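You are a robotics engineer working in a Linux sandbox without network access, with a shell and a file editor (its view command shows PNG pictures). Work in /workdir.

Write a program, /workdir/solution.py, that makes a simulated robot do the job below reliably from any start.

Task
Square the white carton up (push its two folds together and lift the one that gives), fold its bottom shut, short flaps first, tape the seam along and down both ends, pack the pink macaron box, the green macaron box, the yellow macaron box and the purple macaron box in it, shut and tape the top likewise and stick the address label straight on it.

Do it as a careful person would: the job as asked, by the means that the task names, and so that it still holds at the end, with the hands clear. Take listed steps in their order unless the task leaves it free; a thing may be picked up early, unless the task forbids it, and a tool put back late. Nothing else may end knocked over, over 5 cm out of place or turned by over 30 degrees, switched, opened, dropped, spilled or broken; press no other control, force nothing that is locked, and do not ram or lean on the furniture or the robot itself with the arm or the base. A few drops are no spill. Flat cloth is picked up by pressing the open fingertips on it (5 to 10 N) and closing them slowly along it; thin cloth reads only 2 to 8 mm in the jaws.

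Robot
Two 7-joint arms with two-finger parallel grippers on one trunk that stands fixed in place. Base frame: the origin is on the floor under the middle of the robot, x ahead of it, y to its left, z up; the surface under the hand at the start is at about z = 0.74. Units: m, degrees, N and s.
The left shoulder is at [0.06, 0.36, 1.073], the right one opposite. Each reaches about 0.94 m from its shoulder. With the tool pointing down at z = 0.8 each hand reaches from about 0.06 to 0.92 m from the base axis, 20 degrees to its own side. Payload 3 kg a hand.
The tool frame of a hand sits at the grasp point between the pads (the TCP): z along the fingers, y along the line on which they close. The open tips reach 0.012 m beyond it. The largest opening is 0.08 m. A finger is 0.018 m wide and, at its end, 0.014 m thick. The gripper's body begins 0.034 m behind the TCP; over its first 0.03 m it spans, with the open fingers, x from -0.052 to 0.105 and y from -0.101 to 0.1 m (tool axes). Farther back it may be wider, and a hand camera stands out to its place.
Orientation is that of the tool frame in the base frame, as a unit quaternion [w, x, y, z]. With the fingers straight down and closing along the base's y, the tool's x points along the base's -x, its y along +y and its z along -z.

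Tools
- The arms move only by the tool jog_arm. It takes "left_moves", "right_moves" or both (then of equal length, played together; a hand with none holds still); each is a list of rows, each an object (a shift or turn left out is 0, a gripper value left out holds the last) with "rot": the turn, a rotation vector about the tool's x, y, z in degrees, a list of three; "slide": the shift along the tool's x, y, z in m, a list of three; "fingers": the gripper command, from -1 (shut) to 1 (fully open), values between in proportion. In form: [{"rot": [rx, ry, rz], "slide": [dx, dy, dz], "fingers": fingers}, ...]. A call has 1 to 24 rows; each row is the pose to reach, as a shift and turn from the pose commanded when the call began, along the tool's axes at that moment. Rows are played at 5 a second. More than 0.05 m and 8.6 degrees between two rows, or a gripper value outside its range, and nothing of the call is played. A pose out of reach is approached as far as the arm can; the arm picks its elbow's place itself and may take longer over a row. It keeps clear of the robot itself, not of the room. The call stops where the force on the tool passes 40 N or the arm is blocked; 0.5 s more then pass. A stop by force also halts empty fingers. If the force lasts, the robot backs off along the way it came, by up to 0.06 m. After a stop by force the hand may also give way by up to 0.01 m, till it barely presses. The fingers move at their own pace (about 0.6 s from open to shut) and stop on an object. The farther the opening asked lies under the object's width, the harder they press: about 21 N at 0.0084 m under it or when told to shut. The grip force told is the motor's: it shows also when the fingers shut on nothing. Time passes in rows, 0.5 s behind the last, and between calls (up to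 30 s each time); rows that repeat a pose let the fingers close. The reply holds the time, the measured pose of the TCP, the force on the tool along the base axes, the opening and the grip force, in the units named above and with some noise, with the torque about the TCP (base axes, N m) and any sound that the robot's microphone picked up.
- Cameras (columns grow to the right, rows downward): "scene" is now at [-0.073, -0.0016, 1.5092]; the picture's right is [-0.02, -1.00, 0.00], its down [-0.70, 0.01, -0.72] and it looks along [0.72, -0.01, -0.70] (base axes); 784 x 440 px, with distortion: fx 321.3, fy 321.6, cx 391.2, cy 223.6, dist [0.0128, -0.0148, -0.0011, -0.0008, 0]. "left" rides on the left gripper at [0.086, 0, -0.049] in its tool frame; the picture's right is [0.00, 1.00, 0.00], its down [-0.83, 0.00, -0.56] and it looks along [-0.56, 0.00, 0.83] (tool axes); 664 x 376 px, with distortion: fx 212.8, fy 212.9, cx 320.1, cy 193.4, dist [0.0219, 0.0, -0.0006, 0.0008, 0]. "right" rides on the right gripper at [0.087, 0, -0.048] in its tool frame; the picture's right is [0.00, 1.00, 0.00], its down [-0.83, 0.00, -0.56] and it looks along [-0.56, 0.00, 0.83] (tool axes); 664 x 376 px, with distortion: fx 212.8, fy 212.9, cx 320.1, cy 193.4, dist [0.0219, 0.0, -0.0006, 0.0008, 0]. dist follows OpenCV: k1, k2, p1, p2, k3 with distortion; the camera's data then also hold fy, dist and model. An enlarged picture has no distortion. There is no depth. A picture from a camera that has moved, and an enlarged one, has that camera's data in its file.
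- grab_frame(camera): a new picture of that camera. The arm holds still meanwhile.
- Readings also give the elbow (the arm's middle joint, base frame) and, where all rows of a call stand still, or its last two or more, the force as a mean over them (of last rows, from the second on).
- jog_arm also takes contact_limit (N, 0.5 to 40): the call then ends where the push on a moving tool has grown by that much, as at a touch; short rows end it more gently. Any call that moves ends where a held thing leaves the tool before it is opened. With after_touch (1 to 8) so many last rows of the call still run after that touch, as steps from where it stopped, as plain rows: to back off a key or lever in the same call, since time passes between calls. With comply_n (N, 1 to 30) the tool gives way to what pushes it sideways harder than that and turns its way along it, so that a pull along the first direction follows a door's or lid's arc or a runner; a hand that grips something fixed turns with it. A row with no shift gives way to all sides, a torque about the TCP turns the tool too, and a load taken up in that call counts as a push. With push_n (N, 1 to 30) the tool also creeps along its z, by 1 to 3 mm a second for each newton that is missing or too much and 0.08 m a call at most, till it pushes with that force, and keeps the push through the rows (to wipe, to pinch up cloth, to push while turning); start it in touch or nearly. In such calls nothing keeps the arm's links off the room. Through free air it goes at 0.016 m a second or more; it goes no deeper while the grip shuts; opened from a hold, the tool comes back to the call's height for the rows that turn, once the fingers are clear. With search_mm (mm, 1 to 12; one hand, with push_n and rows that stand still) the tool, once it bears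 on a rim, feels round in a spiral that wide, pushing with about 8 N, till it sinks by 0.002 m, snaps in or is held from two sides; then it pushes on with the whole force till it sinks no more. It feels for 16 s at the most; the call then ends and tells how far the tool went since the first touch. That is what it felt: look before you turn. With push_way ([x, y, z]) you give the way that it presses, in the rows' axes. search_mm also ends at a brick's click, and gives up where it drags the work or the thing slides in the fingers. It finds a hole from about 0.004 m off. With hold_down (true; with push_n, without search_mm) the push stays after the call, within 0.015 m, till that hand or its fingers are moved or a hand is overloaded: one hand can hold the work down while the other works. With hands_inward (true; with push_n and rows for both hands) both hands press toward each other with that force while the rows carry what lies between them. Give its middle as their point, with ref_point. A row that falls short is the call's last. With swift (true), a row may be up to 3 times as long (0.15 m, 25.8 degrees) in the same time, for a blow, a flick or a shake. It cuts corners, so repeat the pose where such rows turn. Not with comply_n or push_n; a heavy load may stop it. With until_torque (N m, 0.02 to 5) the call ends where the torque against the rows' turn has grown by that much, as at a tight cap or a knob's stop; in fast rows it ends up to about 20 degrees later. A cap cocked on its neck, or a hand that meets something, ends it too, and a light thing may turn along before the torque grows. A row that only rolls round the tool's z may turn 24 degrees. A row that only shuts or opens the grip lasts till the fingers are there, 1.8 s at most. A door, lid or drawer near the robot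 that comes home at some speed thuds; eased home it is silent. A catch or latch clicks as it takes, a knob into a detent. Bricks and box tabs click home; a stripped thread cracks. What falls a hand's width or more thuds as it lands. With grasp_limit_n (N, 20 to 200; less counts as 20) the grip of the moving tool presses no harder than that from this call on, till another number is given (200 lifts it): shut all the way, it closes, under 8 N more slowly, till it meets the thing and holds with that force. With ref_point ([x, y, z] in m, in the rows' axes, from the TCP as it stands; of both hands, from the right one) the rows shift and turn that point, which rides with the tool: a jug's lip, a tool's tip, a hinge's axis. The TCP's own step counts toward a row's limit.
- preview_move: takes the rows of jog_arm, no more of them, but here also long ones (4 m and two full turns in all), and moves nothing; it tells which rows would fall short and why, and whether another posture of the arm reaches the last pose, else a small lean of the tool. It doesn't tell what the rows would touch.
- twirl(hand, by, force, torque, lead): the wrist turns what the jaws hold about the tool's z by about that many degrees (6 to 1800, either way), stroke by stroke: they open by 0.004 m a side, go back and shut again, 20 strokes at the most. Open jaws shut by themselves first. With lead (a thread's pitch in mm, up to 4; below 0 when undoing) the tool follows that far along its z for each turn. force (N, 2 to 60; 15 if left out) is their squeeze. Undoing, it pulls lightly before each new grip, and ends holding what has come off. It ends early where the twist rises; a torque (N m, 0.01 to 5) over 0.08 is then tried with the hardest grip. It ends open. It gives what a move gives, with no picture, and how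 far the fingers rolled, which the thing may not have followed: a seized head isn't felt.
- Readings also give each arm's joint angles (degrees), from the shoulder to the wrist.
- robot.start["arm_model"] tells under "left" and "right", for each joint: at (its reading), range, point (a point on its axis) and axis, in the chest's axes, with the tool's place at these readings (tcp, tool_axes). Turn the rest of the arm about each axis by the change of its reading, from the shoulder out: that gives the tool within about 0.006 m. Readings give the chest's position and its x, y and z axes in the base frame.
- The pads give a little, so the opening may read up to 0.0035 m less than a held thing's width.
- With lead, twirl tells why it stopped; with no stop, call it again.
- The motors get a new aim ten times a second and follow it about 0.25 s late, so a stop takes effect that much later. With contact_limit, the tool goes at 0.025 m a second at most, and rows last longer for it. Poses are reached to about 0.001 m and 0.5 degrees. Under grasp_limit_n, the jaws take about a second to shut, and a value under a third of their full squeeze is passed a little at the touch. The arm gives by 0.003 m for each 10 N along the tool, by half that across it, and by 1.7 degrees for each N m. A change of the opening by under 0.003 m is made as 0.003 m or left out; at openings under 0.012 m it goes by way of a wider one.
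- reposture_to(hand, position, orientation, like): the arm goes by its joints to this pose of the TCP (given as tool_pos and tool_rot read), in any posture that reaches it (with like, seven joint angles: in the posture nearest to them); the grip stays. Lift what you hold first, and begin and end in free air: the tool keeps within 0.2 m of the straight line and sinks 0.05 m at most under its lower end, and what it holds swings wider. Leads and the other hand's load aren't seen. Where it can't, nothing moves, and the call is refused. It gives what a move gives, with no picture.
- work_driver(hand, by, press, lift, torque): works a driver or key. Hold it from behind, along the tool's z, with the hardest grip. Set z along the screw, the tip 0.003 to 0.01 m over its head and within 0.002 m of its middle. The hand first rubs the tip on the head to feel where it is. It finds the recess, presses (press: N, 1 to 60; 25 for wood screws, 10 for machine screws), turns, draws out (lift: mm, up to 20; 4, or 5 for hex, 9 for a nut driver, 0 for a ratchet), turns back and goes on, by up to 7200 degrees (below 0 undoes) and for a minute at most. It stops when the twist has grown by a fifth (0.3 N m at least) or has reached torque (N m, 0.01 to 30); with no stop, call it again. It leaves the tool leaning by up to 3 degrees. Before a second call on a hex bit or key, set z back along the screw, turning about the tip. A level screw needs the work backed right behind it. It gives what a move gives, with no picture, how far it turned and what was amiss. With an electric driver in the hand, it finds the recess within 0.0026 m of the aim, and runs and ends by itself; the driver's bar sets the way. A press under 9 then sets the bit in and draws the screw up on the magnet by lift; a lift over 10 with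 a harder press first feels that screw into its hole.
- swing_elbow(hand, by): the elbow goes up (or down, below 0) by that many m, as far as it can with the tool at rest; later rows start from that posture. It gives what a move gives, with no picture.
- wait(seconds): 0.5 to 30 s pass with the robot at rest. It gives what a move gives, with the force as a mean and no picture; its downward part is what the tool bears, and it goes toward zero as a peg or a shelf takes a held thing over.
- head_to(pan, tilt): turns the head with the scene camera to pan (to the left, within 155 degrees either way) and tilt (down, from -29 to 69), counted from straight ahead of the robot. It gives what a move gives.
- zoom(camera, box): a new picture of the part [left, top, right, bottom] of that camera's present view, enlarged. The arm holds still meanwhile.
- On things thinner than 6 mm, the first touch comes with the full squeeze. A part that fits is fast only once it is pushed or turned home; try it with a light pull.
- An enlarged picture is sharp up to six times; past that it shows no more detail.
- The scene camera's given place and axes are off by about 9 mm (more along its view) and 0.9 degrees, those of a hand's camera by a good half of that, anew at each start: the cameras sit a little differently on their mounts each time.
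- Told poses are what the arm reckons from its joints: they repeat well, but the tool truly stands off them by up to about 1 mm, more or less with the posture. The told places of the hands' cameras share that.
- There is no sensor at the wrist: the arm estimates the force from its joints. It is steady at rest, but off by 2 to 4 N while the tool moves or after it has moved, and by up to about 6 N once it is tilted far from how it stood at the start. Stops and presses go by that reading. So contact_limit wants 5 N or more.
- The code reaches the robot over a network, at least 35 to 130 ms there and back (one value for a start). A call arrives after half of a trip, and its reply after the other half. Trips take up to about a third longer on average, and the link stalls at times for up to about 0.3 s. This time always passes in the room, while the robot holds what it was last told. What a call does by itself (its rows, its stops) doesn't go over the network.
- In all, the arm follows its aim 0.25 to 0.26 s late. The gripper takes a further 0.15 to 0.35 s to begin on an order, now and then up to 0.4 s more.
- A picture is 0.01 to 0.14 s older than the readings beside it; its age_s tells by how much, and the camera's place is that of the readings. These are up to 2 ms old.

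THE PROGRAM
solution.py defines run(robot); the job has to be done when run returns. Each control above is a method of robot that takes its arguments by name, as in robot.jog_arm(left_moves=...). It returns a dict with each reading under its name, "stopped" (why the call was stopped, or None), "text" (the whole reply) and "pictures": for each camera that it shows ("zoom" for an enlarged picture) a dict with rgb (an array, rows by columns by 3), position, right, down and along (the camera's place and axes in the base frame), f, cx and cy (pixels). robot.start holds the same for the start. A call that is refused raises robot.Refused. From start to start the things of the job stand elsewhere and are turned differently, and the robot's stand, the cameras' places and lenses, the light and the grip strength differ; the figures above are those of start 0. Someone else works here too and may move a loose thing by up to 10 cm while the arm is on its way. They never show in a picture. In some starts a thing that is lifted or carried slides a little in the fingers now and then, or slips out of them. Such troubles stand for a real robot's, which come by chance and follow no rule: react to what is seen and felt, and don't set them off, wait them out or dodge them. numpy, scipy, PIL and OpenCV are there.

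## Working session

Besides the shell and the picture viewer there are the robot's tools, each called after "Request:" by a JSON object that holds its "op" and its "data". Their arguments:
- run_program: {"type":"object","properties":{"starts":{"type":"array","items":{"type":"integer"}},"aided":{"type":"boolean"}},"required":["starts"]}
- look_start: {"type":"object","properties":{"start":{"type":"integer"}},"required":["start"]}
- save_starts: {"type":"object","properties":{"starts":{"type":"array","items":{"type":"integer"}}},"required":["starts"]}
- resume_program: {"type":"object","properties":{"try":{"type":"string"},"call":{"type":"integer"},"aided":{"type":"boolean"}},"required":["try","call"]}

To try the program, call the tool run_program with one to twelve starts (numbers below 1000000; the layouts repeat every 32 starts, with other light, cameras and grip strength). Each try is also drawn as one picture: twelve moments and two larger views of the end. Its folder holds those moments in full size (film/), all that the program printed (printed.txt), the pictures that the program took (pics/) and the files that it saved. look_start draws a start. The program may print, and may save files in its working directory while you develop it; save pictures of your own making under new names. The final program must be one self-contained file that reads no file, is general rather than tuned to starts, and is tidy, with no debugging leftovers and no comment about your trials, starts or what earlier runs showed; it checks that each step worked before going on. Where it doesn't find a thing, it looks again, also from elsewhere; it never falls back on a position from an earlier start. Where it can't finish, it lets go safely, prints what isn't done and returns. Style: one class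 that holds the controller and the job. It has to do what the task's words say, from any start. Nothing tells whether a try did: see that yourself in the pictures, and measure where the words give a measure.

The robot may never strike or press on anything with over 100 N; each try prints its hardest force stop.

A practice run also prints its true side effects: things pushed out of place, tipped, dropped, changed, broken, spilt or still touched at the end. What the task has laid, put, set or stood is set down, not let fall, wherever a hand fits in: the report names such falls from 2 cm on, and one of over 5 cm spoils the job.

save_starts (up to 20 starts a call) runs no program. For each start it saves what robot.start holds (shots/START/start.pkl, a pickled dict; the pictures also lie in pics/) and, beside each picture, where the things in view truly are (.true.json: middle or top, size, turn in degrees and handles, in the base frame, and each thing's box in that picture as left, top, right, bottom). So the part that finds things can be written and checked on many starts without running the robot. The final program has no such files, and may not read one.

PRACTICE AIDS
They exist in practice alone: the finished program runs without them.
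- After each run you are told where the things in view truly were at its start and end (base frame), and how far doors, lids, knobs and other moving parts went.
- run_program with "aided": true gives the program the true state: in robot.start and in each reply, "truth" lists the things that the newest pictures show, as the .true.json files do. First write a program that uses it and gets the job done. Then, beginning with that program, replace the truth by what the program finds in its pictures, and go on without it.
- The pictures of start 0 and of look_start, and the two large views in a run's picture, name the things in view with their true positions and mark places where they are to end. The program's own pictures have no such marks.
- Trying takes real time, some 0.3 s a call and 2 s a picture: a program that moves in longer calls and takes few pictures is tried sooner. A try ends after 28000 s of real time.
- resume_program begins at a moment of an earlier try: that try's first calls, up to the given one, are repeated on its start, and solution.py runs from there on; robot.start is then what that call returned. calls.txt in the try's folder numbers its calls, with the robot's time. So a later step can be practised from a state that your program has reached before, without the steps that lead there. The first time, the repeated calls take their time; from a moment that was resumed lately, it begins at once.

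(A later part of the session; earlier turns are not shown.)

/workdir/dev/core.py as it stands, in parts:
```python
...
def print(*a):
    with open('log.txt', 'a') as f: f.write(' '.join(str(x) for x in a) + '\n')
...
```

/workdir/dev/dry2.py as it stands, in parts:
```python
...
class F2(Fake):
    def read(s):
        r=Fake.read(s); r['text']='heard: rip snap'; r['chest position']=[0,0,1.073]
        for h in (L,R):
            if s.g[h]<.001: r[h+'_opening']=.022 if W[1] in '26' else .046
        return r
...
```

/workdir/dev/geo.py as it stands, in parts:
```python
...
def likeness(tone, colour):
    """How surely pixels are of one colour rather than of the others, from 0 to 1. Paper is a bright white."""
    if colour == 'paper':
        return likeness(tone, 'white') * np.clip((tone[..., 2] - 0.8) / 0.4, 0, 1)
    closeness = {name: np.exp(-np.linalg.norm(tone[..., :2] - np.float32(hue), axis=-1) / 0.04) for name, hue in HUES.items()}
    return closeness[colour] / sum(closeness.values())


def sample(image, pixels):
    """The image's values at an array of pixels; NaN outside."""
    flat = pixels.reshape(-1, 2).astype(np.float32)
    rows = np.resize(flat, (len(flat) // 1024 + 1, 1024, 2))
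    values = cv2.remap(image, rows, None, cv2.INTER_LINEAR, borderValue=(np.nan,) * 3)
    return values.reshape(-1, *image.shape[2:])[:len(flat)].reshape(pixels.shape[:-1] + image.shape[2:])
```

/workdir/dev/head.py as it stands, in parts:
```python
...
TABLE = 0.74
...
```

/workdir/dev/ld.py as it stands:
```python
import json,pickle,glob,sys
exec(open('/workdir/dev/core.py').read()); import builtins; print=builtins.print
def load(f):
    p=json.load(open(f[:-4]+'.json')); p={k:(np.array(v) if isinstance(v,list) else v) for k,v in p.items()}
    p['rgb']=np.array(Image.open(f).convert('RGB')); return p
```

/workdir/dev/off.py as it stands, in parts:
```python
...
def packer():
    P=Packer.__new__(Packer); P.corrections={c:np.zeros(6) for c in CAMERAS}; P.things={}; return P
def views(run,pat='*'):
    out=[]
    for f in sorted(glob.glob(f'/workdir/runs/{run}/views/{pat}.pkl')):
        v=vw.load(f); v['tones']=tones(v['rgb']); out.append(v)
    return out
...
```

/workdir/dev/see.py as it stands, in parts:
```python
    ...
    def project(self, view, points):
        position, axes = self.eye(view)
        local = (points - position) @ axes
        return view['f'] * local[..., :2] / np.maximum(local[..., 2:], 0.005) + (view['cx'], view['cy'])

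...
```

View /workdir/pics/m.png

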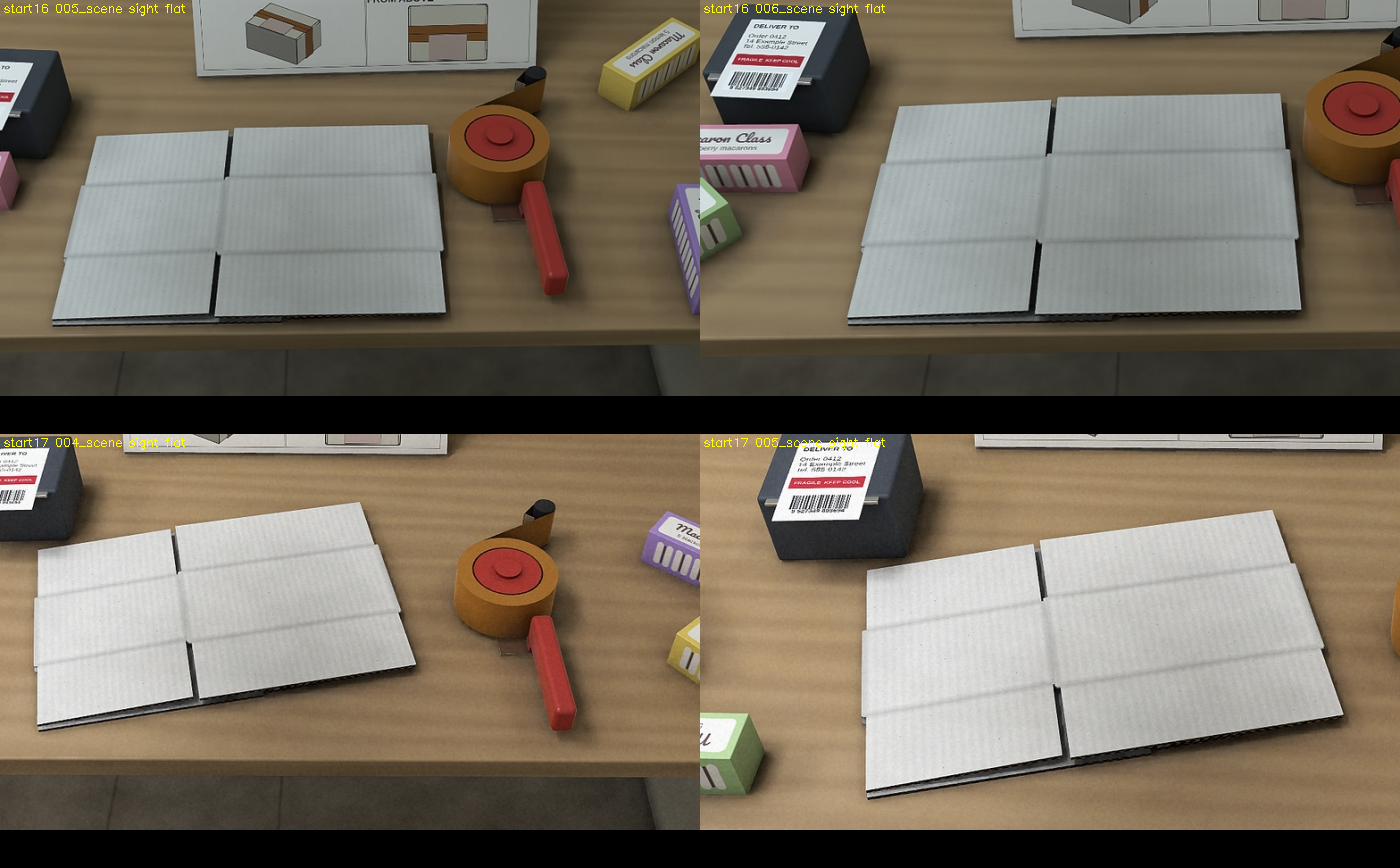

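```bash
cd /workdir/runs; grep -n "sight\|carton\|scan" 041_start16/log.txt | cut -c1-250; sed -n '/^#60 /,/^#80 /p' 041_start16/log.txt | cut -c1-200; cat ../dev/dry2.py; cat ../dev/lay.py
```

```text
5:  sight flat ['scene'] True 0.63 moved [-31 104] err [-25   4] 1
10:  sight flat ['scene'] True 0.99 moved [0 0] err [1 1] -0
12:#24 t22 scan_table:531<scan_table:1615 L[550 380 1120] F[0 0 -1] o80 R[550 -380 1120] F[2 0 0] o80 | in[594 180 823] y-90
13:#27 t25 park:361<scan_table:534 L[540 280 1130] F[0 0 0] o80 R[539 -280 1130] F[3 -1 -1] o80 | in[594 180 823] y-90
14:#30 t41 scan_table:531<scan_table:1615 L[680 299 1121] F[-1 -1 0] o80 R[679 -300 1121] F[2 0 0] o80 | in[594 180 823] y-90
15:#33 t43 park:361<scan_table:534 L[540 279 1130] F[-2 -1 1] o80 R[541 -280 1130] F[1 0 0] o80 | in[594 180 823] y-90
16:  scan gun [ 0.678 -0.175] 3 err [ 0 -1] -0 | label [0.775 0.404] -5 err [2 1] -0 | pink [0.691 0.44 ] -91 err [2 1] 0 | green [0.58  0.475] -45 err [2 2] 0 | yellow [ 0.876 -0.37 ] -48 err [-1 -2] 0 | purple [ 0.577 -0.362] -3 err [-2 -1] 0 edge 
24:  sight pink ['scene'] True 0.61 moved [ -1 -12] err [3 1] -0
25:#42 t68 slide_flat_carton:786<square_up:863 L[645 208 840] F[0 -1 1] o25 R[643 -8 842] F[2 -1 0] o25 | bw178 in[594 180 823] y-90
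26:  sight flat ('scene', 'left', 'right') True 0.75 moved [0 0] err [1 1] -0
27:#46 t70 slide_flat_carton:790<square_up:863 L[645 208 775] F[-1 -2 1] o25 R[643 -8 778] F[1 -2 0] o25 | bw178 in[594 180 823] y-90
28:#47 t71 slide_flat_carton:791<square_up:863 L[645 208 763] F[-3 0 7] o25 R[643 -8 765] F[-2 -2 7] o25 | bw178 in[594 180 823] y-90
29:#48 t74 slide_flat_carton:792<square_up:863 L[580 228 763] F[3 1 5] o25 R[578 12 765] F[4 -2 5] o25 | bw178 in[530 200 823] y-90
30:#49 t74 slide_flat_carton:793<square_up:863 L[578 227 819] F[-1 0 -1] o25 R[577 11 821] F[2 -1 -1] o25 | bw178 in[530 200 823] y-90
31:#50 t78 park:361<slide_flat_carton:794 L[541 280 1129] F[-1 1 -1] o80 R[540 -280 1130] F[1 0 -1] o80 | bw178 in[530 200 823] y-90
33:  sight flat ['scene'] True 0.99 moved [2 1] err [1 1] -0
35:  sight flat ('scene', 'left', 'right') True 0.66 moved [0 0] err [0 1] -0
48:  carton True 0.72 [-1  0 -3 -1 -2] moved [19 -7] 8 err [1 1] -0.7
#60 t87 open_and_stand:833<square_up:865 L[558 323 753] F[-1 21 2] o26 R[557 -84 752] F[-1 -22 5] o25 | bw178 in[530 199 824] y-90
#61 t91 open_and_stand:834<square_up:865 L[560 305 855] F[-1 11 3] o25 R[558 -82 752] F[2 -15 0] o25 | bw152 in[530 156 866] y-90 lw28 rw28
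#62 t95 open_and_stand:837<square_up:865 L[559 273 962] F[-1 2 1] o25 R[557 -33 962] F[0 -3 0] o25 | bw89 in[530 118 958] y-92 lw91 rw91
#63 t100 open_and_stand:839<square_up:865 L[578 274 960] F[0 2 1] o26 R[577 -33 960] F[-1 -1 -2] o25 | bw89 in[576 118 986] y-124 lw91 rw91
#64 t106 open_and_stand:841<square_up:865 L[576 231 960] F[0 4 1] o26 R[576 11 959] F[-2 -2 -1] o25 | bw54 in[559  74 983] y-132 lw126 rw126
#65 t107 open_and_stand:841<square_up:865 L[576 231 960] F[0 4 1] o26 R[576 11 959] F[-2 -2 -2] o25 | bw54 in[559  74 983] y-132 lw126 rw126
#66 t110 open_and_stand:843<square_up:865 L[578 255 899] F[-1 2 2] o26 R[576 -15 899] F[-2 0 0] o25 | bw81 in[589 102 926] y-118 lw99 rw99
#67 t111 open_and_stand:845<square_up:865 L[578 307 899] F[-1 2 1] o25 R[576 -67 900] F[-1 2 0] o25 | bw91 in[594 113 926] y-115 lw89 rw89
#68 t115 open_and_stand:846<square_up:865 L[578 325 1144] F[0 -1 0] o25 R[578 -83 1142] F[0 0 0] o25 | bw91 in[594 113 926] y-115 lw89 rw89
#69 t118 park:361<square_up:866 L[542 280 1128] F[-1 0 2] o80 R[540 -278 1130] F[1 -1 0] o80 | bw91 in[594 113 926] y-115 lw89 rw89
  carton True 0.72 [-1  0 -3 -1 -2] moved [19 -7] 8 err [1 1] -0.7
=== stage 1 after call 72 t=118 wall=241
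#73 t124 carry_from_within:927<fold_bottom:974 L[452 182 1067] F[0 0 1] o70 R[731 36 1064] F[1 -1 0] o70 | bw91 in[594 113 926] y-115 lw89 rw89
#74 t126 reach_inside:908<carry_from_within:929 L[547 137 1066] F[-1 1 2] o70 R[638 88 1063] F[1 0 -1] o70 | bw91 in[594 113 926] y-115 lw89 rw89
#75 t128 reach_inside:909<carry_from_within:929 L[512 153 1004] F[6 -3 0] o70 R[671 70 1000] F[-5 2 0] o70 | bbf-16 bw91 fbf-17 in[595 114 926] y-116 lw89 rw89
#76 t132 carry:923<carry_from_within:930 L[627 89 1004] F[-2 -6 2] o70 R[572 -89 1001] F[4 7 -1] o70 | bbf-17 bw94 fbf-21 in[607  -6 926] y167 lw86 rw86
#77 t133 spread:913<fold_bottom:975 L[638 136 960] F[-3 -3 5] o70 R[561 -134 960] F[2 5 5] o70 | bbf-77 bw94 fbf-80 in[606 -12 926] y167 lw86 rw86
#78 t136 spread:915<fold_bottom:975 L[632 107 1068] F[-2 0 1] o70 R[568 -106 1067] F[0 -1 -1] o70 | bbf-37 bw94 fbf-39 in[606 -12 926] y167 lw86 rw86
#79 t139 crease_short_flaps:934<fold_bottom:976 L[459 32 1064] F[-2 -1 1] o70 R[746 -42 1062] F[0 -1 0] o70 | bbf-37 bw94 fbf-39 in[606 -12 926] y167 lw86 rw86
#80 t140 crease_short_flaps:935<fold_bottom:976 L[458 32 994] F[-1 0 1] o70 R[746 -42 992] F[0 0 0] o70 | bbf-37 bw94 fbf-39 in[606 -12 926] y167 lw86 rw86
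"""offline kinematic dry run of the whole job: python3 dry2.py layout [-v]"""
import sys,tempfile
NO=int(sys.argv[1]); exec(open('/workdir/dev/dry.py').read().split("if __name__")[0])
import importlib.util
sp=importlib.util.spec_from_file_location('sol','/workdir/solution.py'); S=importlib.util.module_from_spec(sp); sp.loader.exec_module(S)
os.chdir(tempfile.mkdtemp('_start%d'%NO))
T={}
for c in ('scene','left','right'): T.update({x['name']:x for x in json.load(open(f'/workdir/shots/{NO}/pics/000_{c}.true.json'))['things']})
T.setdefault('purple macaron box',{'centre':[.85,-.03,.76],'yaw':-86})
st=pickle.load(open(f'/workdir/shots/{NO}/start.pkl','rb'))
class F2(Fake):
    def read(s):
        r=Fake.read(s); r['text']='heard: rip snap'; r['chest position']=[0,0,1.073]
        for h in (L,R):
            if s.g[h]<.001: r[h+'_opening']=.022 if W[1] in '26' else .046
        return r
W=['','']
class Dry(S.Logged):
    def call(s,control,**k):
        s.n+=1; W[0]=s.where(); W[1]=s.stage; s.robot.n=s.n-1
        import io,contextlib; b=io.StringIO()
        with contextlib.redirect_stdout(b): rep=S.Packer.call(s,control,**k)
        if b.getvalue(): builtins.print(s.stage,W[0],b.getvalue().strip())
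        return rep
    def picture(s,*a): pass
    def views_of(s,*a): return [None]
    def fit(s,m,c,g,*a): return g,1
    def locate(s,look,v,g,*a): return g,1
    def note_thing(s,*a): pass
    def sight(s,n,*a): return n!='label'
    def seen_in_fingers(s): return np.zeros(6),1
    def colour_share(s,*a): return 1
    def find_stripe(s,*a): return 0
    def measure_table(s): pass
    def measure_depth(s): pass
    def draw_box(s,n,h): d=s.plan_draw(n,h); super().draw_box(n,h); s.things[n]=s.things[n][0]+d,s.things[n][1]; builtins.print('drawn',n,d)
    def note_mount(s,*a): pass
    def survey(s):
        s.table_edge=S.EDGES[NO]; s.table_back=S.BACKS[NO]+.08*(NO==10); s.table_side=S.SIDES[NO]; s.robot.wall=S.SIDES[NO]-.012
        if not s.things: s.things={n:s.true_thing(n) for n in [*S.NAMES,'flat']}
        s.park(); S.Packer.calibrate(s)
        for x, y, bearing in ((0.55, 0.38, 160), (0.68, 0.3, 100), (0.62, 0.4, 60)):
            s.move(**{hand: [s.lookout(hand, x, y * S.SIDE[hand], 0.38, bearing)] for hand in (L,R)}); s.park()
    def feel_for_carton(s,place,way,force):
        p=S.vec(*place); s.roll_tape(p); p[:2]+=.012*S.vec(*way); s.roll_tape(p); return p
    def has_moved(s,*a): return False
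    def find_carton(s,*a): return True
    def box_is_inside(s,*a): return True
    def find_thing(s,n,*a):
        if n=='flat' and a: s.things[n]=s.true_thing(n)
    def packing_place(s):
        p=super().packing_place(); builtins.print('packing place',p,[float(round(s.room_to_grip(*s.things[n],p),3)) for n in s.unpacked],round(S.rectangle_gap(s.clutter(),p,8,(.117,.082)),3)); return p
    def bring_box_near(s,n,p): super().bring_box_near(n,p); builtins.print('relocated',n,s.things[n])
    def plan_slide(s):
        w=super().plan_slide(); cl=s.clutter()
        (lambda *a:0)('slide',s.things['flat'],'->',w[-1],'gap %.3f room %.3f'%(min(S.rectangle_gap(cl,*p,(.1373,.195)) for p in w),S.rectangle_gap(cl,*w[-1],(.045,.195)))); return w
f=F2({h:np.array(st[h+'_joint angles'],float) for h in (L,R)}); f.start['truth']=list(T.values())
Dry(f).run(); builtins.print('sim time',round(f.t))
import pickle,json,numpy as np,cv2
exec(open('core.py').read()); import builtins; print=builtins.print
tiles=[]
for s in range(16):
    st=pickle.load(open(f'../shots/{s}/start.pkl','rb')); T={}
    for c in ('scene','left','right'):
        d=json.load(open(f'../shots/{s}/pics/000_{c}.true.json')); k=[k for k in d if isinstance(d[k],list)][0]
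        T.update({x['name']:x for x in d[k]})
    im=ortho(st['pictures']['scene'],A(0,0,.745),-Y,-X,(-.7,.65),(-1.05,-.3),res=.0035,grid=.1)
    tiles.append(im)
    i=T['white carton inside']; a=rot(Z,i['yaw'])@X; c=np.array(i['top'])+np.cross(Z,a)*.05+a*.08
    f=lambda n:'%.2f %.2f %4.0f'%(*T[n]['centre'][:2],T[n]['yaw']) if n in T else '-'
    print(s,'flat %.2f %.2f %.0f'%(c[0],c[1],i['yaw']),'| gun',f('red tape gun'),'| lab',f('address label'),'| P',f('pink macaron box'),'G',f('green macaron box'),'Y',f('yellow macaron box'),'V',f('purple macaron box'),'| leaf',f('leaflet'))
Image.fromarray(np.vstack([np.hstack(tiles[i*4:i*4+4]) for i in range(4)])).save('../pics/m.png')
```

```bash
cd /workdir/runs; grep -A26 "^#84 " 041_start16/full.txt | cut -c1-400; grep -A22 "^#83 " 041_start16/full.txt | grep joint; sed -n '/^#66 /,/^#87 /p' 041_start17/log.txt | cut -c1-200; cat ../dev/dry.py ../dev/ik.py
```

```text
#84 crease_short_flaps:940<fold_bottom:976
time: 158.0
left_tool_pos: [0.6427, 0.1571, 1.0561]
left_tool_rot: [0.002, 0.777, 0.63, -0.004]
left_contact_force: [-1.6, -0.5, -0.2]
left_torque: [0.25, -0.29, 0.04]
left_opening: 0.0699
left_gripper_force: 0.1
left_joint angles: [12.0, 12.7, 7.6, 104.4, -1.3, 63.1, -81.8]
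left_elbow: [0.204, 0.3179, 1.3631]
right_tool_pos: [0.5546, -0.155, 1.0549]
right_tool_rot: [-0.001, -0.607, 0.795, 0.001]
right_contact_force: [2.5, -0.4, -0.1]
right_torque: [0.05, 0.33, 0.08]
right_opening: 0.0696
right_gripper_force: 0.0
right_joint angles: [17.4, -1.1, 5.1, 122.2, 0.2, 59.0, -52.3]
right_elbow: [0.1308, -0.3301, 1.39]
left joints allow a turn about the tool's z of: [130.0, -200.0]
right joints allow a turn about the tool's z of: [170.0, -150.0]
chest position: [0.0002, 0.0001, 1.073]
chest axes: [[1.0, -0.0001, 0.0], [0.0001, 1.0, 0.0], [0.0, 0.0, 1.0]]
head pan, tilt: [0.1, 47.0]
#85 park:361<let_go:1475
time: 160.3
left_tool_pos: [0.5405, 0.2797, 1.13]
left_tool_rot: [0.062, 0.704, 0.705, -0.057]
left_joint angles: [18.2, 1.7, 18.3, 127.5, -19.1, 31.1, 39.4]
right_joint angles: [24.6, 42.6, 0.9, 58.2, 14.0, 96.9, 40.2]
left joints allow a turn about the tool's z of: [240.0, -80.0]
right joints allow a turn about the tool's z of: [80.0, -260.0]
#66 t121 crease_short_flaps:936<fold_bottom:976 L[514 15 923] F[3 -2 7] o70 R[662 -15 923] F[-4 2 9] o69 | bbf-44 bw91 fbf-39 in[595   1 926] y169 lbf118 lw89 rbf123 rw89
#67 t130 crease_short_flaps:938<fold_bottom:976 wait L[514 15 922] F[3 -2 7] o70 R[663 -16 922] F[-4 4 9] o69 | bbf-44 bw91 fbf-40 in[595   1 926] y169 lbf118 lw89 rbf124 rw89
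#68 t131 crease_short_flaps:939<fold_bottom:976 L[523 13 1045] F[-2 -1 0] o70 R[653 -15 1043] F[0 3 0] o70 | bbf-38 bw91 fbf-38 in[594   0 926] y169 lbf71 lw89 rbf74 rw89
#69 t135 crease_short_flaps:940<fold_bottom:976 L[621 156 1056] F[-1 -1 0] o70 R[555 -157 1056] F[-1 1 2] o70 | bbf-38 bw91 fbf-38 in[594   0 926] y169 lbf71 lw89 rbf74 rw89
#70 t136 shut_long_flaps:952<fold_bottom:977 L[623 162 1027] F[0 0 1] o70 R[553 -163 1026] F[-2 1 0] o70 | bbf-38 bw91 fbf-38 in[594   0 926] y169 lbf71 lw89 rbf74 rw89
#71 t137 shut_long_flaps:953<fold_bottom:977 L[623 162 946] F[-1 -1 2] o70 R[554 -164 946] F[-1 1 0] o70 | bbf-38 bw92 fbf-38 in[594   0 926] y169 lbf70 lw88 rbf74 rw88
#72 t140 shut_long_flaps:954<fold_bottom:977 L[607 90 1003] F[0 4 2] o70 R[569 -92 1003] F[-2 -2 1] o70 | bw92 in[599  -3 926] y168 lbf70 lw88 rbf74 rw88
#73 t142 carry:923<shut_long_flaps:955 L[607 90 1003] F[0 4 2] o70 R[569 -92 1003] F[-2 -1 1] o70 | bw92 in[599  -3 926] y168 lbf70 lw88 rbf74 rw88
#74 t143 shut_long_flaps:956<fold_bottom:977 L[618 140 981] F[-1 -2 1] o70 R[559 -141 981] F[1 2 3] o70 | bbf-13 bw93 fbf-13 in[601  -3 926] y168 lbf70 lw87 rbf74 rw87
#75 t145 park:361<shut_long_flaps:957 L[540 280 1130] F[0 0 1] o80 R[540 -281 1130] F[-1 1 -1] o80 | bbf-13 bw93 fbf-13 in[601  -3 926] y168 lbf70 lw87 rbf74 rw87
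  carton True 0.70 [ -3  73  67 -13 -14] moved [ 9 -2] 0 err [0 0] 0.4
#79 t150 shut_long_flaps:962<fold_bottom:977 L[607 46 989] F[0 0 2] o80 R[568 -143 981] F[0 1 0] o70 | bbf-13 bw93 fbf-13 in[601  -3 926] y168 lbf70 lw87 rbf74 rw87
#80 t152 shut_long_flaps:963<fold_bottom:977 L[607 46 937] F[-1 -3 7] o80 | bbf-14 bw92 fbf-15 in[604  -2 926] y168 lbf95 lw88 rbf96 rw88
#81 t154 shut_long_flap:946<shut_long_flaps:964 l F[0 -1 7] R[578 -97 1018] F[-1 0 1] o70 | bbf-3 bw92 fbf-15 in[604  -2 926] y168 lbf95 lw88 rbf96 rw88
#82 t157 shut_long_flap:947<shut_long_flaps:964 l F[-1 -4 5] R[588 -48 952] F[1 3 11] o69 | bbf85 bw92 fbf-15 in[604  -4 926] y168 lbf95 lw88 rbf96 rw88
#83 t158 shut_long_flap:948<shut_long_flaps:964 R[588 -48 949] F[1 2 10] o69 | bbf89 bw92 fbf-15 in[604  -4 926] y168 lbf95 lw88 rbf96 rw88
#84 t160 shut_long_flaps:965<fold_bottom:977 L[625 138 982] F[0 -2 1] o70 r F[-2 0 10] | bbf90 bw92 fbf-15 in[603  -5 926] y168 lbf90 lw88 rbf90 rw88
#85 t162 shut_long_flap:946<shut_long_flaps:966 L[615 90 1018] F[0 1 1] o70 r F[-3 0 10] | bbf90 bw92 in[604  -5 926] y168 lbf90 lw88 rbf90 rw88
#86 t165 shut_long_flap:947<shut_long_flaps:966 L[606 41 952] F[0 -4 11] o70 r F[0 3 10] | bbf90 bw92 fbf84 in[604  -3 926] y168 lbf90 lw88 rbf90 rw88
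#87 t166 shut_long_flap:948<shut_long_flaps:966 L[606 40 950] F[0 -5 10] o70 r F[0 3 9] | bbf90 bw92 fbf89 in[604  -3 926] y168 lbf90 lw88 rbf90 rw88
"""offline dry run: python3 dry.py file.py  -> reach errors and arm-arm clearance for each call"""
import sys
exec(open('/workdir/dev/ik.py').read())
def spheres(h,q,g):
    P,M,pts,axs=fk(h,q,True)
    S=[(0,s*(g/2+.008),.003,.011) for s in (1,-1)]+[(0,s*(g/2+.014),-.02,.013) for s in (1,-1)]
    S+=[(0,y,z,.027) for y in (-.078,-.04,0,.04,.078) for z in (-.055,-.085)]
    S+=[(-.036,0,-.055,.021),(-.036,0,-.072,.021),(.091,0,-.063,.024),(.05,0,-.08,.012)]
    S+=[(0,0,z,.046) for z in (-.135,-.17,-.21,-.235)]+[(0,s*.07,-.13,.025) for s in (1,-1)]
    S=np.array(S); out=[np.c_[P+S[:,:3]@M.T,S[:,3]]]
    W=pts[5]+axs[5]*((P-pts[5])@axs[5]); E=pts[3]+axs[3]*((W-pts[3])@axs[3])
    out.append([np.r_[W+axs[5]*d,.055] for d in (-.04,0,.04)])
    out.append([np.r_[W+(E-W)*t,.065] for t in (.2,.4,.6,.8,1)])
    return np.vstack(out)
class Fake:
    wall=-.55; worst=[9,0,(99,0),9]
    class Refused(Exception): pass
    def __init__(s,q=None):
        s.q=q or {h:np.array(HOME[h],float) for h in (L,R)}; s.g={L:.08,R:.08}; s.t=0; s.n=0
        s.start=pickle.load(open('/workdir/shots/12/start.pkl','rb')); s.start.update(s.read())
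        d=json.load(open('/workdir/shots/12/pics/000_scene.true.json')); s.start['truth']=[d[k] for k in d if isinstance(d[k],list)][0]
    def read(s):
        r={'time':s.t,'stopped':None,'text':'','pictures':{**s.start['pictures'],'zoom':s.start['pictures']['scene']}}
        for h in (L,R):
            P,M=fk(h,s.q[h]); x=Rot.from_matrix(M).as_quat()
            r.update({h+'_tool_pos':P,h+'_tool_rot':[x[3],*x[:3]],h+'_contact_force':[0,0,0],h+'_torque':[0,0,0],h+'_opening':s.g[h],h+'_gripper_force':0,h+'_joint angles':np.round(s.q[h],1),h+'_elbow':elbow(h,s.q[h])})
        return r
    def jog_arm(s,left_moves=None,right_moves=None,**k):
        mv={h:m for h,m in ((L,left_moves),(R,right_moves)) if m}; p0={h:fk(h,s.q[h]) for h in mv}
        wall=(9,); worst={h:0 for h in mv}; clear=(9,); low={L:9,R:9}; lim={h:(99,0) for h in mv}; s.n+=1
        for i in range(len(next(iter(mv.values())))):
            for h in mv:
                row=mv[h][i]; p,M=p0[h]
                s.q[h],e,ea,_=follow(h,p+M@row['slide'],M@Rot.from_rotvec(np.radians(row['rot'])).as_matrix(),s.q[h])
                worst[h]=max(worst[h],e+ea/200)
                lo,hi=np.array(AM[h]['range']).T; m=np.minimum(s.q[h]-lo,hi-s.q[h]); lim[h]=min(lim[h],(round(m.min()),int(m.argmin())+1))
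                if 'fingers' in row: s.g[h]=(row['fingers']+1)*.04
            a,b=spheres(L,s.q[L],s.g[L]),spheres(R,s.q[R],s.g[R])
            D=np.linalg.norm(a[:,None,:3]-b[None,:,:3],axis=2)-a[:,None,3]-b[None,:,3]
            clear=min(clear,(round(float(D.min()),3),i,*[int(x) for x in np.unravel_index(D.argmin(),D.shape)]))
            for h,x in ((L,a),(R,b)): low[h]=min(low[h],round(float((x[4:,2]-x[4:,3]).min()),3))
            s.t+=.2; wall=min(wall,(round(float((b[:,1]-b[:,3]).min()-s.wall),3),int((b[:,1]-b[:,3]).argmin())),(round(float(elbow(R,s.q[R])[1]-.09-s.wall),3),99))
        s.t+=.6
        s.worst=[min(s.worst[0],wall[0]),max(s.worst[1],*worst.values()),min(s.worst[2],min(lim.values())),min(s.worst[3],clear[0])]
        bad=wall[0]<.012 or clear[0]<.012 or max(worst.values())>.003 or min(lim.values())[0]<6
        if bad or '-v' in sys.argv: builtins.print('   %s call %d clear %s wall %s el %s'%('!!' if bad else '  ',s.n,clear,wall,np.round(elbow(R,s.q[R])*1000).astype(int)),' '.join('%s err %.3f lim %s low %.3f q%s'%(h[0],worst[h],lim[h],low[h],np.round(s.q[h]).astype(int)) for h in mv))
        return s.read()
    def reposture_to(s,hand,position,orientation,like=None):
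        o=orientation; s.q[hand],e,ea,_=ik(hand,np.array(position),Rot.from_quat([*o[1:],o[0]]).as_matrix(),like or HOME[hand],it=100)
        builtins.print('   repost',hand,round(e,3),round(ea,1),np.round(s.q[hand])); return s.read()
    def swing_elbow(s,hand,by):
        s.q[hand]=swing(hand,s.q[hand],by)
        if '-v' in sys.argv: builtins.print('   swing',round(by,3),np.round(s.q[hand]),np.round(elbow(hand,s.q[hand])*1000))
        return s.read()
    def __getattr__(s,n): return lambda **k: s.read()
if __name__=='__main__':
    import tempfile
    src=''.join(open(f).read() for f in sys.argv[1:] if f.endswith('.py')); os.chdir(tempfile.mkdtemp('_start%s'%os.environ.get('S',12)))
    Bot.ct=lambda s,tag='':None; Bot.st=lambda s,tag='':builtins.print(tag,'#%d'%s.r.n); Bot.snap=lambda s,*a,**k:s.r.start['pictures']['scene']
    exec(src); f=Fake(); run(f); builtins.print('sim time',round(f.t))
exec(open('/workdir/dev/ld.py').read())
AM=pickle.load(open('/workdir/shots/0/start.pkl','rb'))['arm_model']
CH=A(0,0,1.073)
def fk(h,q,full=False):
    m=AM[h]; Rm=np.eye(3); t=np.zeros(3); pts=[]; axs=[]
    for i in range(7):
        p=np.array(m['point'][i]); a=unit(m['axis'][i])
        pts.append(Rm@p+t+CH); axs.append(Rm@a)
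        r=rot(a,q[i]-m['at'][i]); t=t+Rm@(p-r@p); Rm=Rm@r
    P=Rm@np.array(m['tcp'])+t+CH; M=Rm@np.array(m['tool_axes']).T
    return (P,M,np.array(pts),np.array(axs)) if full else (P,M)
def ik(h,p,M,q,it=60,pull=None):
    lo,hi=np.array(AM[h]['range']).T; q=np.array(q,float)
    for k in range(it):
        P,Mc,pts,axs=fk(h,q,True)
        e=np.r_[p-P,.3*Rot.from_matrix(M@Mc.T).as_rotvec()]
        J=np.vstack([np.cross(axs,P-pts).T,.3*axs.T])
        Ji=J.T@np.linalg.inv(J@J.T+1e-4*np.eye(6))
        g=np.radians(np.maximum(0,lo+20-q)-np.maximum(0,q-hi+20))*.3
        dq=Ji@e+(np.eye(7)-Ji@J)@g*(k<it-8)
        dq*=min(1,.2/max(1e-9,abs(dq).max()))
        q=np.clip(q+np.degrees(dq),lo,hi)
    P,Mc,pts,axs=fk(h,q,True)
    return q,np.linalg.norm(p-P),np.degrees(Rot.from_matrix(M@Mc.T).magnitude()),pts
HOME={L:[-5,-20,0,140,0,55,-5],R:[5,-20,0,140,0,55,5]}
def track(h,poses,q=None,n=8,tag=''):
    q=HOME[h] if q is None else q; p0,M0=fk(h,q)
    for p,M in poses:
        rv=Rot.from_matrix(M0.T@M).as_rotvec(); worst=0
        for k in range(1,n+1):
            q,e,ea,pts=ik(h,p0+(p-p0)*k/n,M0@Rot.from_rotvec(rv*k/n).as_matrix(),q,it=25); worst=max(worst,e+ea/200)
        print(tag,h[0],'q',np.round(q),'err %.3f %.1f worst %.3f'%(e,ea,worst),'elb',np.round(pts[3],2),'wr',np.round(pts[5],2)); p0,M0=p,M
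    return q

def follow(h,p,M,q,n=3):
    """minimum-norm tracking with clamped joints, like the real arm"""
    lo,hi=np.array(AM[h]['range']).T; q=np.array(q,float); p0,M0=fk(h,q); rv=Rot.from_matrix(M0.T@M).as_rotvec()
    for k in list(range(1,n+1))+[n]:
        P,Mc,pts,axs=fk(h,q,True); e=np.r_[p0+(p-p0)*k/n-P,.3*Rot.from_matrix(M0@Rot.from_rotvec(rv*k/n).as_matrix()@Mc.T).as_rotvec()]
        J=np.vstack([np.cross(axs,P-pts).T,.3*axs.T]); W=np.ones(7)
        for _ in range(3):
            Jw=J*W; dq=Jw.T@np.linalg.solve(Jw@Jw.T+2e-5*np.eye(6),e); dq*=min(1,.25/max(1e-9,abs(dq).max())); q1=q+np.degrees(dq)
            out=((q1>hi)|(q1<lo))&(W>0)
            if not out.any(): break
            W[out]=0
        q=np.clip(q1,lo,hi)
    P,Mc,pts,axs=fk(h,q,True)
    return q,np.linalg.norm(p-P),np.degrees(Rot.from_matrix(M@Mc.T).magnitude()),pts
def elbow(h,q):
    P,M,pts,axs=fk(h,q,True); return pts[3]+axs[3]*((pts[2]-pts[3])@axs[3])
def swing(h,q,by):
    lo,hi=np.array(AM[h]['range']).T; p,M=fk(h,q); goal=elbow(h,q)[2]+by
    for _ in range(300):
        P,Mc,pts,axs=fk(h,q,True); J=np.vstack([np.cross(axs,P-pts).T,.3*axs.T]); n=np.linalg.svd(J)[2][-1]
        z=elbow(h,q)[2]; c=[follow(h,p,M,q+s*n*1.5,1)[0] for s in (1,-1)]
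        q1=min(c,key=lambda c:abs(elbow(h,c)[2]-goal))
        if abs(elbow(h,q1)[2]-goal)>=abs(z-goal)-1e-5: break
        q=q1
    return q
```

Request:
{"op": "save_starts", "data": {"starts": [16,17,18,19,20,21,22,23,24,25]}}

```text
shots/16: start.pkl, pics/000_scene.true.json, pics/000_right.true.json, pics/000_left.true.json
shots/17: start.pkl, pics/000_scene.true.json, pics/000_right.true.json, pics/000_left.true.json
shots/18: start.pkl, pics/000_scene.true.json, pics/000_right.true.json, pics/000_left.true.json
shots/19: start.pkl, pics/000_scene.true.json, pics/000_right.true.json, pics/000_left.true.json
shots/20: start.pkl, pics/000_scene.true.json, pics/000_right.true.json, pics/000_left.true.json
shots/21: start.pkl, pics/000_scene.true.json, pics/000_right.true.json, pics/000_left.true.json
shots/22: start.pkl, pics/000_scene.true.json, pics/000_right.true.json, pics/000_left.true.json
shots/23: start.pkl, pics/000_scene.true.json, pics/000_right.true.json, pics/000_left.true.json
shots/24: start.pkl, pics/000_scene.true.json, pics/000_right.true.json, pics/000_left.true.json
shots/25: start.pkl, pics/000_scene.true.json, pics/000_right.true.json, pics/000_left.true.json
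```

```bash
cd /workdir/runs; grep -A24 "^#79 " 041_start16/full.txt | cut -c1-400; cat 0[34]*_start*/full.txt | grep -v "^#\|^time\|^left_\|^right_\|^chest\|^head pan\|joints allow\|^heard\|^$" | sed 's/[-0-9.]\+/N/g' | cut -c1-200 | sort | uniq -c | sort -rn | head -30
```

```text
#79 crease_short_flaps:934<fold_bottom:976
time: 139.3
left_tool_pos: [0.4586, 0.0315, 1.0645]
left_tool_rot: [0.043, 0.102, 0.994, -0.006]
left_contact_force: [-1.7, -0.8, 0.7]
left_torque: [0.21, -0.21, 0.04]
left_opening: 0.0699
left_gripper_force: 0.1
left_joint angles: [16.2, -7.7, 23.3, 129.0, 1.1, 53.5, 27.2]
left_elbow: [0.0821, 0.3199, 1.3961]
right_tool_pos: [0.7461, -0.0421, 1.0623]
right_tool_rot: [-0.043, 0.137, 0.99, 0.004]
right_contact_force: [0.4, -1.3, 0.1]
right_torque: [0.4, 0.0, 0.1]
right_opening: 0.0696
right_gripper_force: 0.0
right_joint angles: [26.2, 49.6, -4.7, 43.9, 6.5, 90.5, 38.6]
right_elbow: [0.3271, -0.236, 1.215]
left joints allow a turn about the tool's z of: [240.0, -90.0]
right joints allow a turn about the tool's z of: [80.0, -250.0]
chest position: [0.0002, 0.0001, 1.073]
chest axes: [[1.0, 0.0001, 0.0], [-0.0001, 1.0, 0.0], [0.0, 0.0, 1.0]]
head pan, tilt: [0.1, 47.0]
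#80 crease_short_flaps:935<fold_bottom:976
time: 140.5
     39 stopped in row N (right hand): the force on the tool changed by as much as was asked; the commanded pose now lies on the row's line, as far along as the tool got
     32 stops so far: N, the hardest at N N
     12 the right forearm leant on something, up to N N
     12 stops so far: N
     11 stopped in row N (left hand): the force on the tool changed by as much as was asked; the commanded pose now lies on the row's line, as far along as the tool got
     11 hardest press of base, trunk or arm so far: N N
     10 stopped in row N (right hand): the held thing left the tool; the commanded pose is now the measured one
      9 stopped in row N (right hand): the arm was blocked (forearm on something outside); the commanded pose is now the measured one
      6 stopped in row N (right hand): the force on the tool passed its limit at N N (the readings are from after the stop); the commanded pose is now the measured one
      6 right hand out of reach, approached as far as the arm can: row N (row N: the arm is stretched; short by N m and N degrees)
      3 left hand out of reach, approached as far as the arm can: row N (row N: the arm would meet the other arm; short by N m and N degrees)
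      2 stopped in row N (left hand): the held thing left the tool; the commanded pose is now the measured one
      2 right hand out of reach, approached as far as the arm can: row N (row N: joint N at its end (N is at the shoulder); short by N m and N degrees)
      1 stopped in row N (right hand): the arm was blocked; the commanded pose is now the measured one
```

```bash
cd /workdir/dev; cat off.py; grep -l "leant" ../runs/0[34]*/full.txt; cat > t34.py <<'EOF'
exec(open('off.py').read())
import glob
for run in sorted(glob.glob('../runs/041_start*'))+sorted(glob.glob('../runs/040_start*'))+sorted(glob.glob('../runs/039_start*')):
    r=run.split('/')[-1]
    vs=[v for v in views(r,'0[12]*_scene*') if 'measure_table' in v['where']]
    v=vs[0]; p=packer(); p.corrections=v['corrections']
    depths=np.arange(.3,.62,.002)
    pts=np.array([[(x,y,S.TABLE) for y in np.arange(-.4,.2,.01)] for x in depths])
    t=S.sample(v['tones'],p.project(v,pts))
    b=np.nanmedian(t[...,2],axis=1); w=np.nanmean(S.likeness(t,'wood'),axis=1)
    i=np.argmax(w>.3)
    print(r,'wood from %.3f'%depths[i],' '.join('%.2f'%x for x in b[i-2:i+22:1]))
EOF
python3 t34.py
```

```text
"""offline perception harness"""
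import sys,glob,time,pickle,os,vw
exec(''.join(open('/workdir/dev/'+f).read() for f in ('head.py','geo.py','ctl.py','see.py','find.py','job.py')))
np.set_printoptions(precision=2,suppress=True,linewidth=200)
NAMES = dict({b: b + ' macaron box' for b in BOXES}, gun='red tape gun', label='address label')
def packer():
    P=Packer.__new__(Packer); P.corrections={c:np.zeros(6) for c in CAMERAS}; P.things={}; return P
def views(run,pat='*'):
    out=[]
    for f in sorted(glob.glob(f'/workdir/runs/{run}/views/{pat}.pkl')):
        v=vw.load(f); v['tones']=tones(v['rgb']); out.append(v)
    return out
def true_state(v,name):
    T=v['truth']
    if name=='flat':
        a=heading(T['white carton inside']['yaw']); c=vec(*T['white carton']['centre'])+a*.08 if 'white carton' in v['fresh'] else vec(*T['white carton inside']['top'])+np.cross(Z,a)*.05+a*.08
        yaw=T['white carton inside']['yaw']
        if 'white carton back wall' in v['fresh']: d=vec(*v['fresh']['white carton back wall']['axis']); yaw=azimuth(d)+90
        return vec(c[0],c[1],wrap(yaw+90,180))
    t=T[NAMES[name]]; return vec(*t['centre'][:2],wrap(t['yaw']+90,180) if name=='label' else t['yaw'])
def overlay(P,v,solid,colour,reach=.003,k=2):
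    im=cv2.resize(v['rgb'],None,fx=k,fy=k,interpolation=cv2.INTER_CUBIC); m=P.match_edges(solid,colour,v,reach)
    if m:
        px=P.project(v,on_blocks(solid,m['owners'],m['spots'])); r=P.misfits(solid,m)
        for p,w,e in zip(px,m['weights'],r): cv2.circle(im,tuple(int(x) for x in (p+.5)*k),2,(0,255,0) if w>.5 and abs(e)<.001 else (255,0,255) if w>.5 else (0,0,255),-1)
    return im
RUNS=('025_start0','025_start2','025_start7','025_start10','025_start12','025_start13','026_start1','026_start4')
def cal(r):
    P=packer(); P.corrections=pickle.load(open('/tmp/cal_%s.pkl'%r.split('_')[1],'rb')); return P
ALL=sorted(set(x.split('/')[-2] for x in glob.glob('/workdir/runs/02[5-9]_start*/views')+glob.glob('/workdir/runs/0[3-9]*_start*/views')))
def tagged(r,*tags): return [v for v in (vw.load(f) for f in sorted(glob.glob(f'/workdir/runs/{r}/views/*.pkl'))) if any(v['tag'].startswith(t) for t in tags) and v.update(tones=tones(v['rgb'])) is None]
def true_carton(v):
    T = v['fresh']; i = T['white carton inside']; a = heading(i['yaw']); p = vec(*i['top']) * [1, 1, 0]
    th = [T[k]['now'] if 'back' not in k else 180 - T[k]['now'] for k in ('white carton left wall', 'white carton right wall', 'white carton back wall') if k in T]
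    th = th[0] if th else 90
    m = np.cross(Z, a) * (1 if v['guess'][2] == RIM_BOTTOM_UP else -1)
    if 'white carton' in T: m = np.cross(Z, a) * np.sign(np.cross(Z, a) @ (p - T['white carton']['centre']))
    return vec(*(p + .08 * (a * cos(th) + m * (sin(th) - 1)))[:2], wrap(i['yaw'] - 20, 180) + 20, th)
def groups(V):
    G=[]
    for v in V:
        if G and v['n']==G[-1][-1]['n']+1: G[-1].append(v)
        else: G.append([v])
    return G
../runs/033_start10/full.txt
../runs/033_start13/full.txt
../runs/033_start15/full.txt
../runs/033_start2/full.txtTraceback (most recent call last):
  File "/workdir/dev/t34.py", line 8, in <module>
    pts=np.array([[(x,y,S.TABLE) for y in np.arange(-.4,.2,.01)] for x in depths])
                        ^
NameError: name 'S' is not defined
```

```bash
cd /workdir/dev; sed -i 's/S\.//g' t34.py; python3 t34.py 2>&1 | cut -c1-170
```

```text
041_start16 wood from 0.478 0.46 0.50 0.51 0.50 0.50 0.51 0.51 0.52 0.53 0.57 0.68 0.77 0.79 0.74 0.73 0.72 0.68 0.55 0.52 0.58 0.64 0.63 0.80 0.84
041_start17 wood from 0.304 0.58 0.57 0.57 0.57 0.57 0.57 0.54 0.54 0.54 0.54 0.54 0.54 0.55 0.54 0.54 0.54 0.54 0.55 0.55 0.55 0.54 0.53 0.54 0.54
041_start18 wood from 0.300 
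041_start19 wood from 0.300 
041_start20 wood from 0.300 
041_start21 wood from 0.300 
041_start22 wood from 0.300 
041_start23 wood from 0.300 
041_start24 wood from 0.300 
041_start25 wood from 0.318 0.62 0.62 0.62 0.62 0.61 0.61 0.62 0.62 0.62 0.62 0.63 0.63 0.63 0.63 0.63 0.62 0.62 0.64 0.64 0.63 0.63 0.62 0.62 0.62
040_start33 wood from 0.300 
040_start35 wood from 0.300 
040_start36 wood from 0.316 0.63 0.62 0.61 0.60 0.59 0.59 0.58 0.59 0.59 0.59 0.59 0.59 0.59 0.60 0.59 0.59 0.58 0.57 0.57 0.57 0.57 0.57 0.56 0.56
040_start37 wood from 0.306 0.61 0.61 0.61 0.60 0.60 0.59 0.58 0.57 0.57 0.57 0.57 0.57 0.56 0.57 0.57 0.57 0.57 0.58 0.58 0.58 0.58 0.57 0.57 0.57
040_start38 wood from 0.300 
040_start41 wood from 0.300 
040_start47 wood from 0.300 
040_start74 wood from 0.300 
040_start77 wood from 0.302 
039_start0 wood from 0.300 
039_start11 wood from 0.300 
039_start12 wood from 0.300 
039_start14 wood from 0.300 
039_start34 wood from 0.300 
039_start39 wood from 0.300 
039_start45 wood from 0.300 
039_start8 wood from 0.300 
```

```bash
cd /workdir/dev; cat > t34.py <<'EOF'
exec(open('off.py').read())
import glob
for run in sorted(glob.glob('../runs/041_start*'))+sorted(glob.glob('../runs/040_start*'))+sorted(glob.glob('../runs/039_start*')):
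    r=run.split('/')[-1]
    vs=[v for v in views(r,'0[12]*_scene*') if 'measure_table' in v['where']]
    v=vs[0]; p=packer(); p.corrections=v['corrections']
    depths=np.arange(.3,.62,.004)
    pts=np.array([[(x,y,TABLE) for y in np.arange(-.45,.2,.01)] for x in depths])
    t=sample(v['tones'],p.project(v,pts))[...,2]
    b=np.nanmedian(t,axis=1)
    step=np.nanquantile(t[4:]-t[:-4],.4,axis=1); d=depths[2:-2]
    o=[i for i in np.argsort(-step) if 0<i<len(step)-1 and step[i]>=step[i-1] and step[i]>=step[i+1]][:3]
    old=depths[np.median(t[:,33:61],axis=1)>.8].min()
    print(r,'old %.3f'%old,' | '.join('%.3f %.2f (%.2f>%.2f)'%(d[i],step[i],b[i],b[i+4]) for i in o))
EOF
python3 t34.py 2>&1 | cut -c1-170
```

```text
041_start16 old 0.520 0.488 0.24 (0.50>0.77) | 0.520 0.03 (0.59>0.86) | 0.388 0.03 (0.40>0.46)
041_start17 old 0.496 0.492 0.46 (0.61>1.08) | 0.388 0.05 (0.46>0.52) | 0.448 0.00 (0.53>0.52)
041_start18 old 0.444 0.444 0.40 (0.65>1.09) | 0.496 0.03 (1.03>1.08) | 0.568 0.02 (1.06>1.24)
041_start19 old 0.496 0.492 0.45 (0.65>1.11) | 0.480 0.12 (0.54>0.67) | 0.588 0.04 (0.84>1.10)
041_start20 old 0.344 0.340 0.44 (0.73>1.18) | 0.312 0.04 (0.58>0.66) | 0.468 0.01 (1.74>1.73)
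041_start21 old 0.444 0.440 0.40 (0.68>1.09) | 0.360 0.04 (0.55>0.60) | 0.536 0.02 (1.04>1.17)
041_start22 old 0.444 0.440 0.41 (0.70>1.12) | 0.524 0.05 (0.83>1.07) | 0.360 0.04 (0.54>0.61)
041_start23 old 0.444 0.444 0.47 (0.63>1.12) | 0.524 0.39 (0.87>1.64) | 0.364 0.03 (0.52>0.55)
041_start24 old 0.448 0.440 0.44 (0.66>1.11) | 0.360 0.05 (0.51>0.58) | 0.532 0.05 (1.04>1.14)
041_start25 old 0.496 0.492 0.35 (0.68>1.06) | 0.476 0.07 (0.60>0.68) | 0.384 0.05 (0.56>0.64)
040_start33 old 0.448 0.444 0.41 (0.61>1.03) | 0.368 0.02 (0.51>0.57) | 0.536 0.02 (1.04>1.08)
040_start35 old 0.496 0.492 0.46 (0.64>1.11) | 0.384 0.04 (0.49>0.59) | 0.576 0.03 (0.91>1.60)
040_start36 old 0.492 0.492 0.48 (0.63>1.59) | 0.580 0.09 (1.46>1.61) | 0.392 0.04 (0.52>0.59)
040_start37 old 0.496 0.492 0.43 (0.65>1.09) | 0.388 0.04 (0.50>0.57) | 0.540 0.01 (1.05>1.11)
040_start38 old 0.444 0.440 0.41 (0.71>1.13) | 0.524 0.05 (0.83>1.61) | 0.364 0.05 (0.54>0.65)
040_start41 old 0.396 0.392 0.45 (0.65>1.11) | 0.336 0.04 (0.51>0.59) | 0.520 0.01 (1.01>1.03)
040_start47 old 0.448 0.440 0.46 (0.63>1.11) | 0.600 0.03 (1.56>1.60) | 0.360 0.02 (0.53>0.56)
040_start74 old 0.448 0.444 0.45 (0.64>1.10) | 0.528 0.04 (0.99>1.06) | 0.364 0.02 (0.51>0.58)
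040_start77 old 0.496 0.492 0.41 (0.69>1.12) | 0.392 0.07 (0.52>0.61) | 0.576 0.06 (0.65>1.59)
039_start0 old 0.496 0.496 0.41 (0.68>1.15) | 0.472 0.07 (0.58>0.66) | 0.392 0.04 (0.49>0.58)
039_start11 old 0.444 0.520 0.51 (0.70>1.70) | 0.440 0.43 (0.71>1.11) | 0.364 0.04 (0.54>0.60)
039_start12 old 0.396 0.392 0.45 (0.65>1.11) | 0.508 0.24 (0.83>1.60) | 0.596 0.03 (1.50>1.62)
039_start14 old 0.396 0.392 0.47 (0.62>1.10) | 0.520 0.41 (0.70>1.68) | 0.336 0.03 (0.52>0.57)
039_start34 old 0.396 0.392 0.43 (0.67>1.12) | 0.336 0.03 (0.51>0.58) | 0.484 0.01 (1.04>1.09)
039_start39 old 0.444 0.440 0.46 (0.66>1.15) | 0.356 0.02 (0.53>0.56) | 0.472 0.01 (1.12>1.14)
039_start45 old 0.496 0.492 0.49 (0.61>1.11) | 0.576 0.06 (0.80>1.54) | 0.384 0.05 (0.45>0.52)
039_start8 old 0.448 0.444 0.47 (0.61>1.09) | 0.364 0.04 (0.46>0.53) | 0.600 0.02 (0.93>1.65)
```

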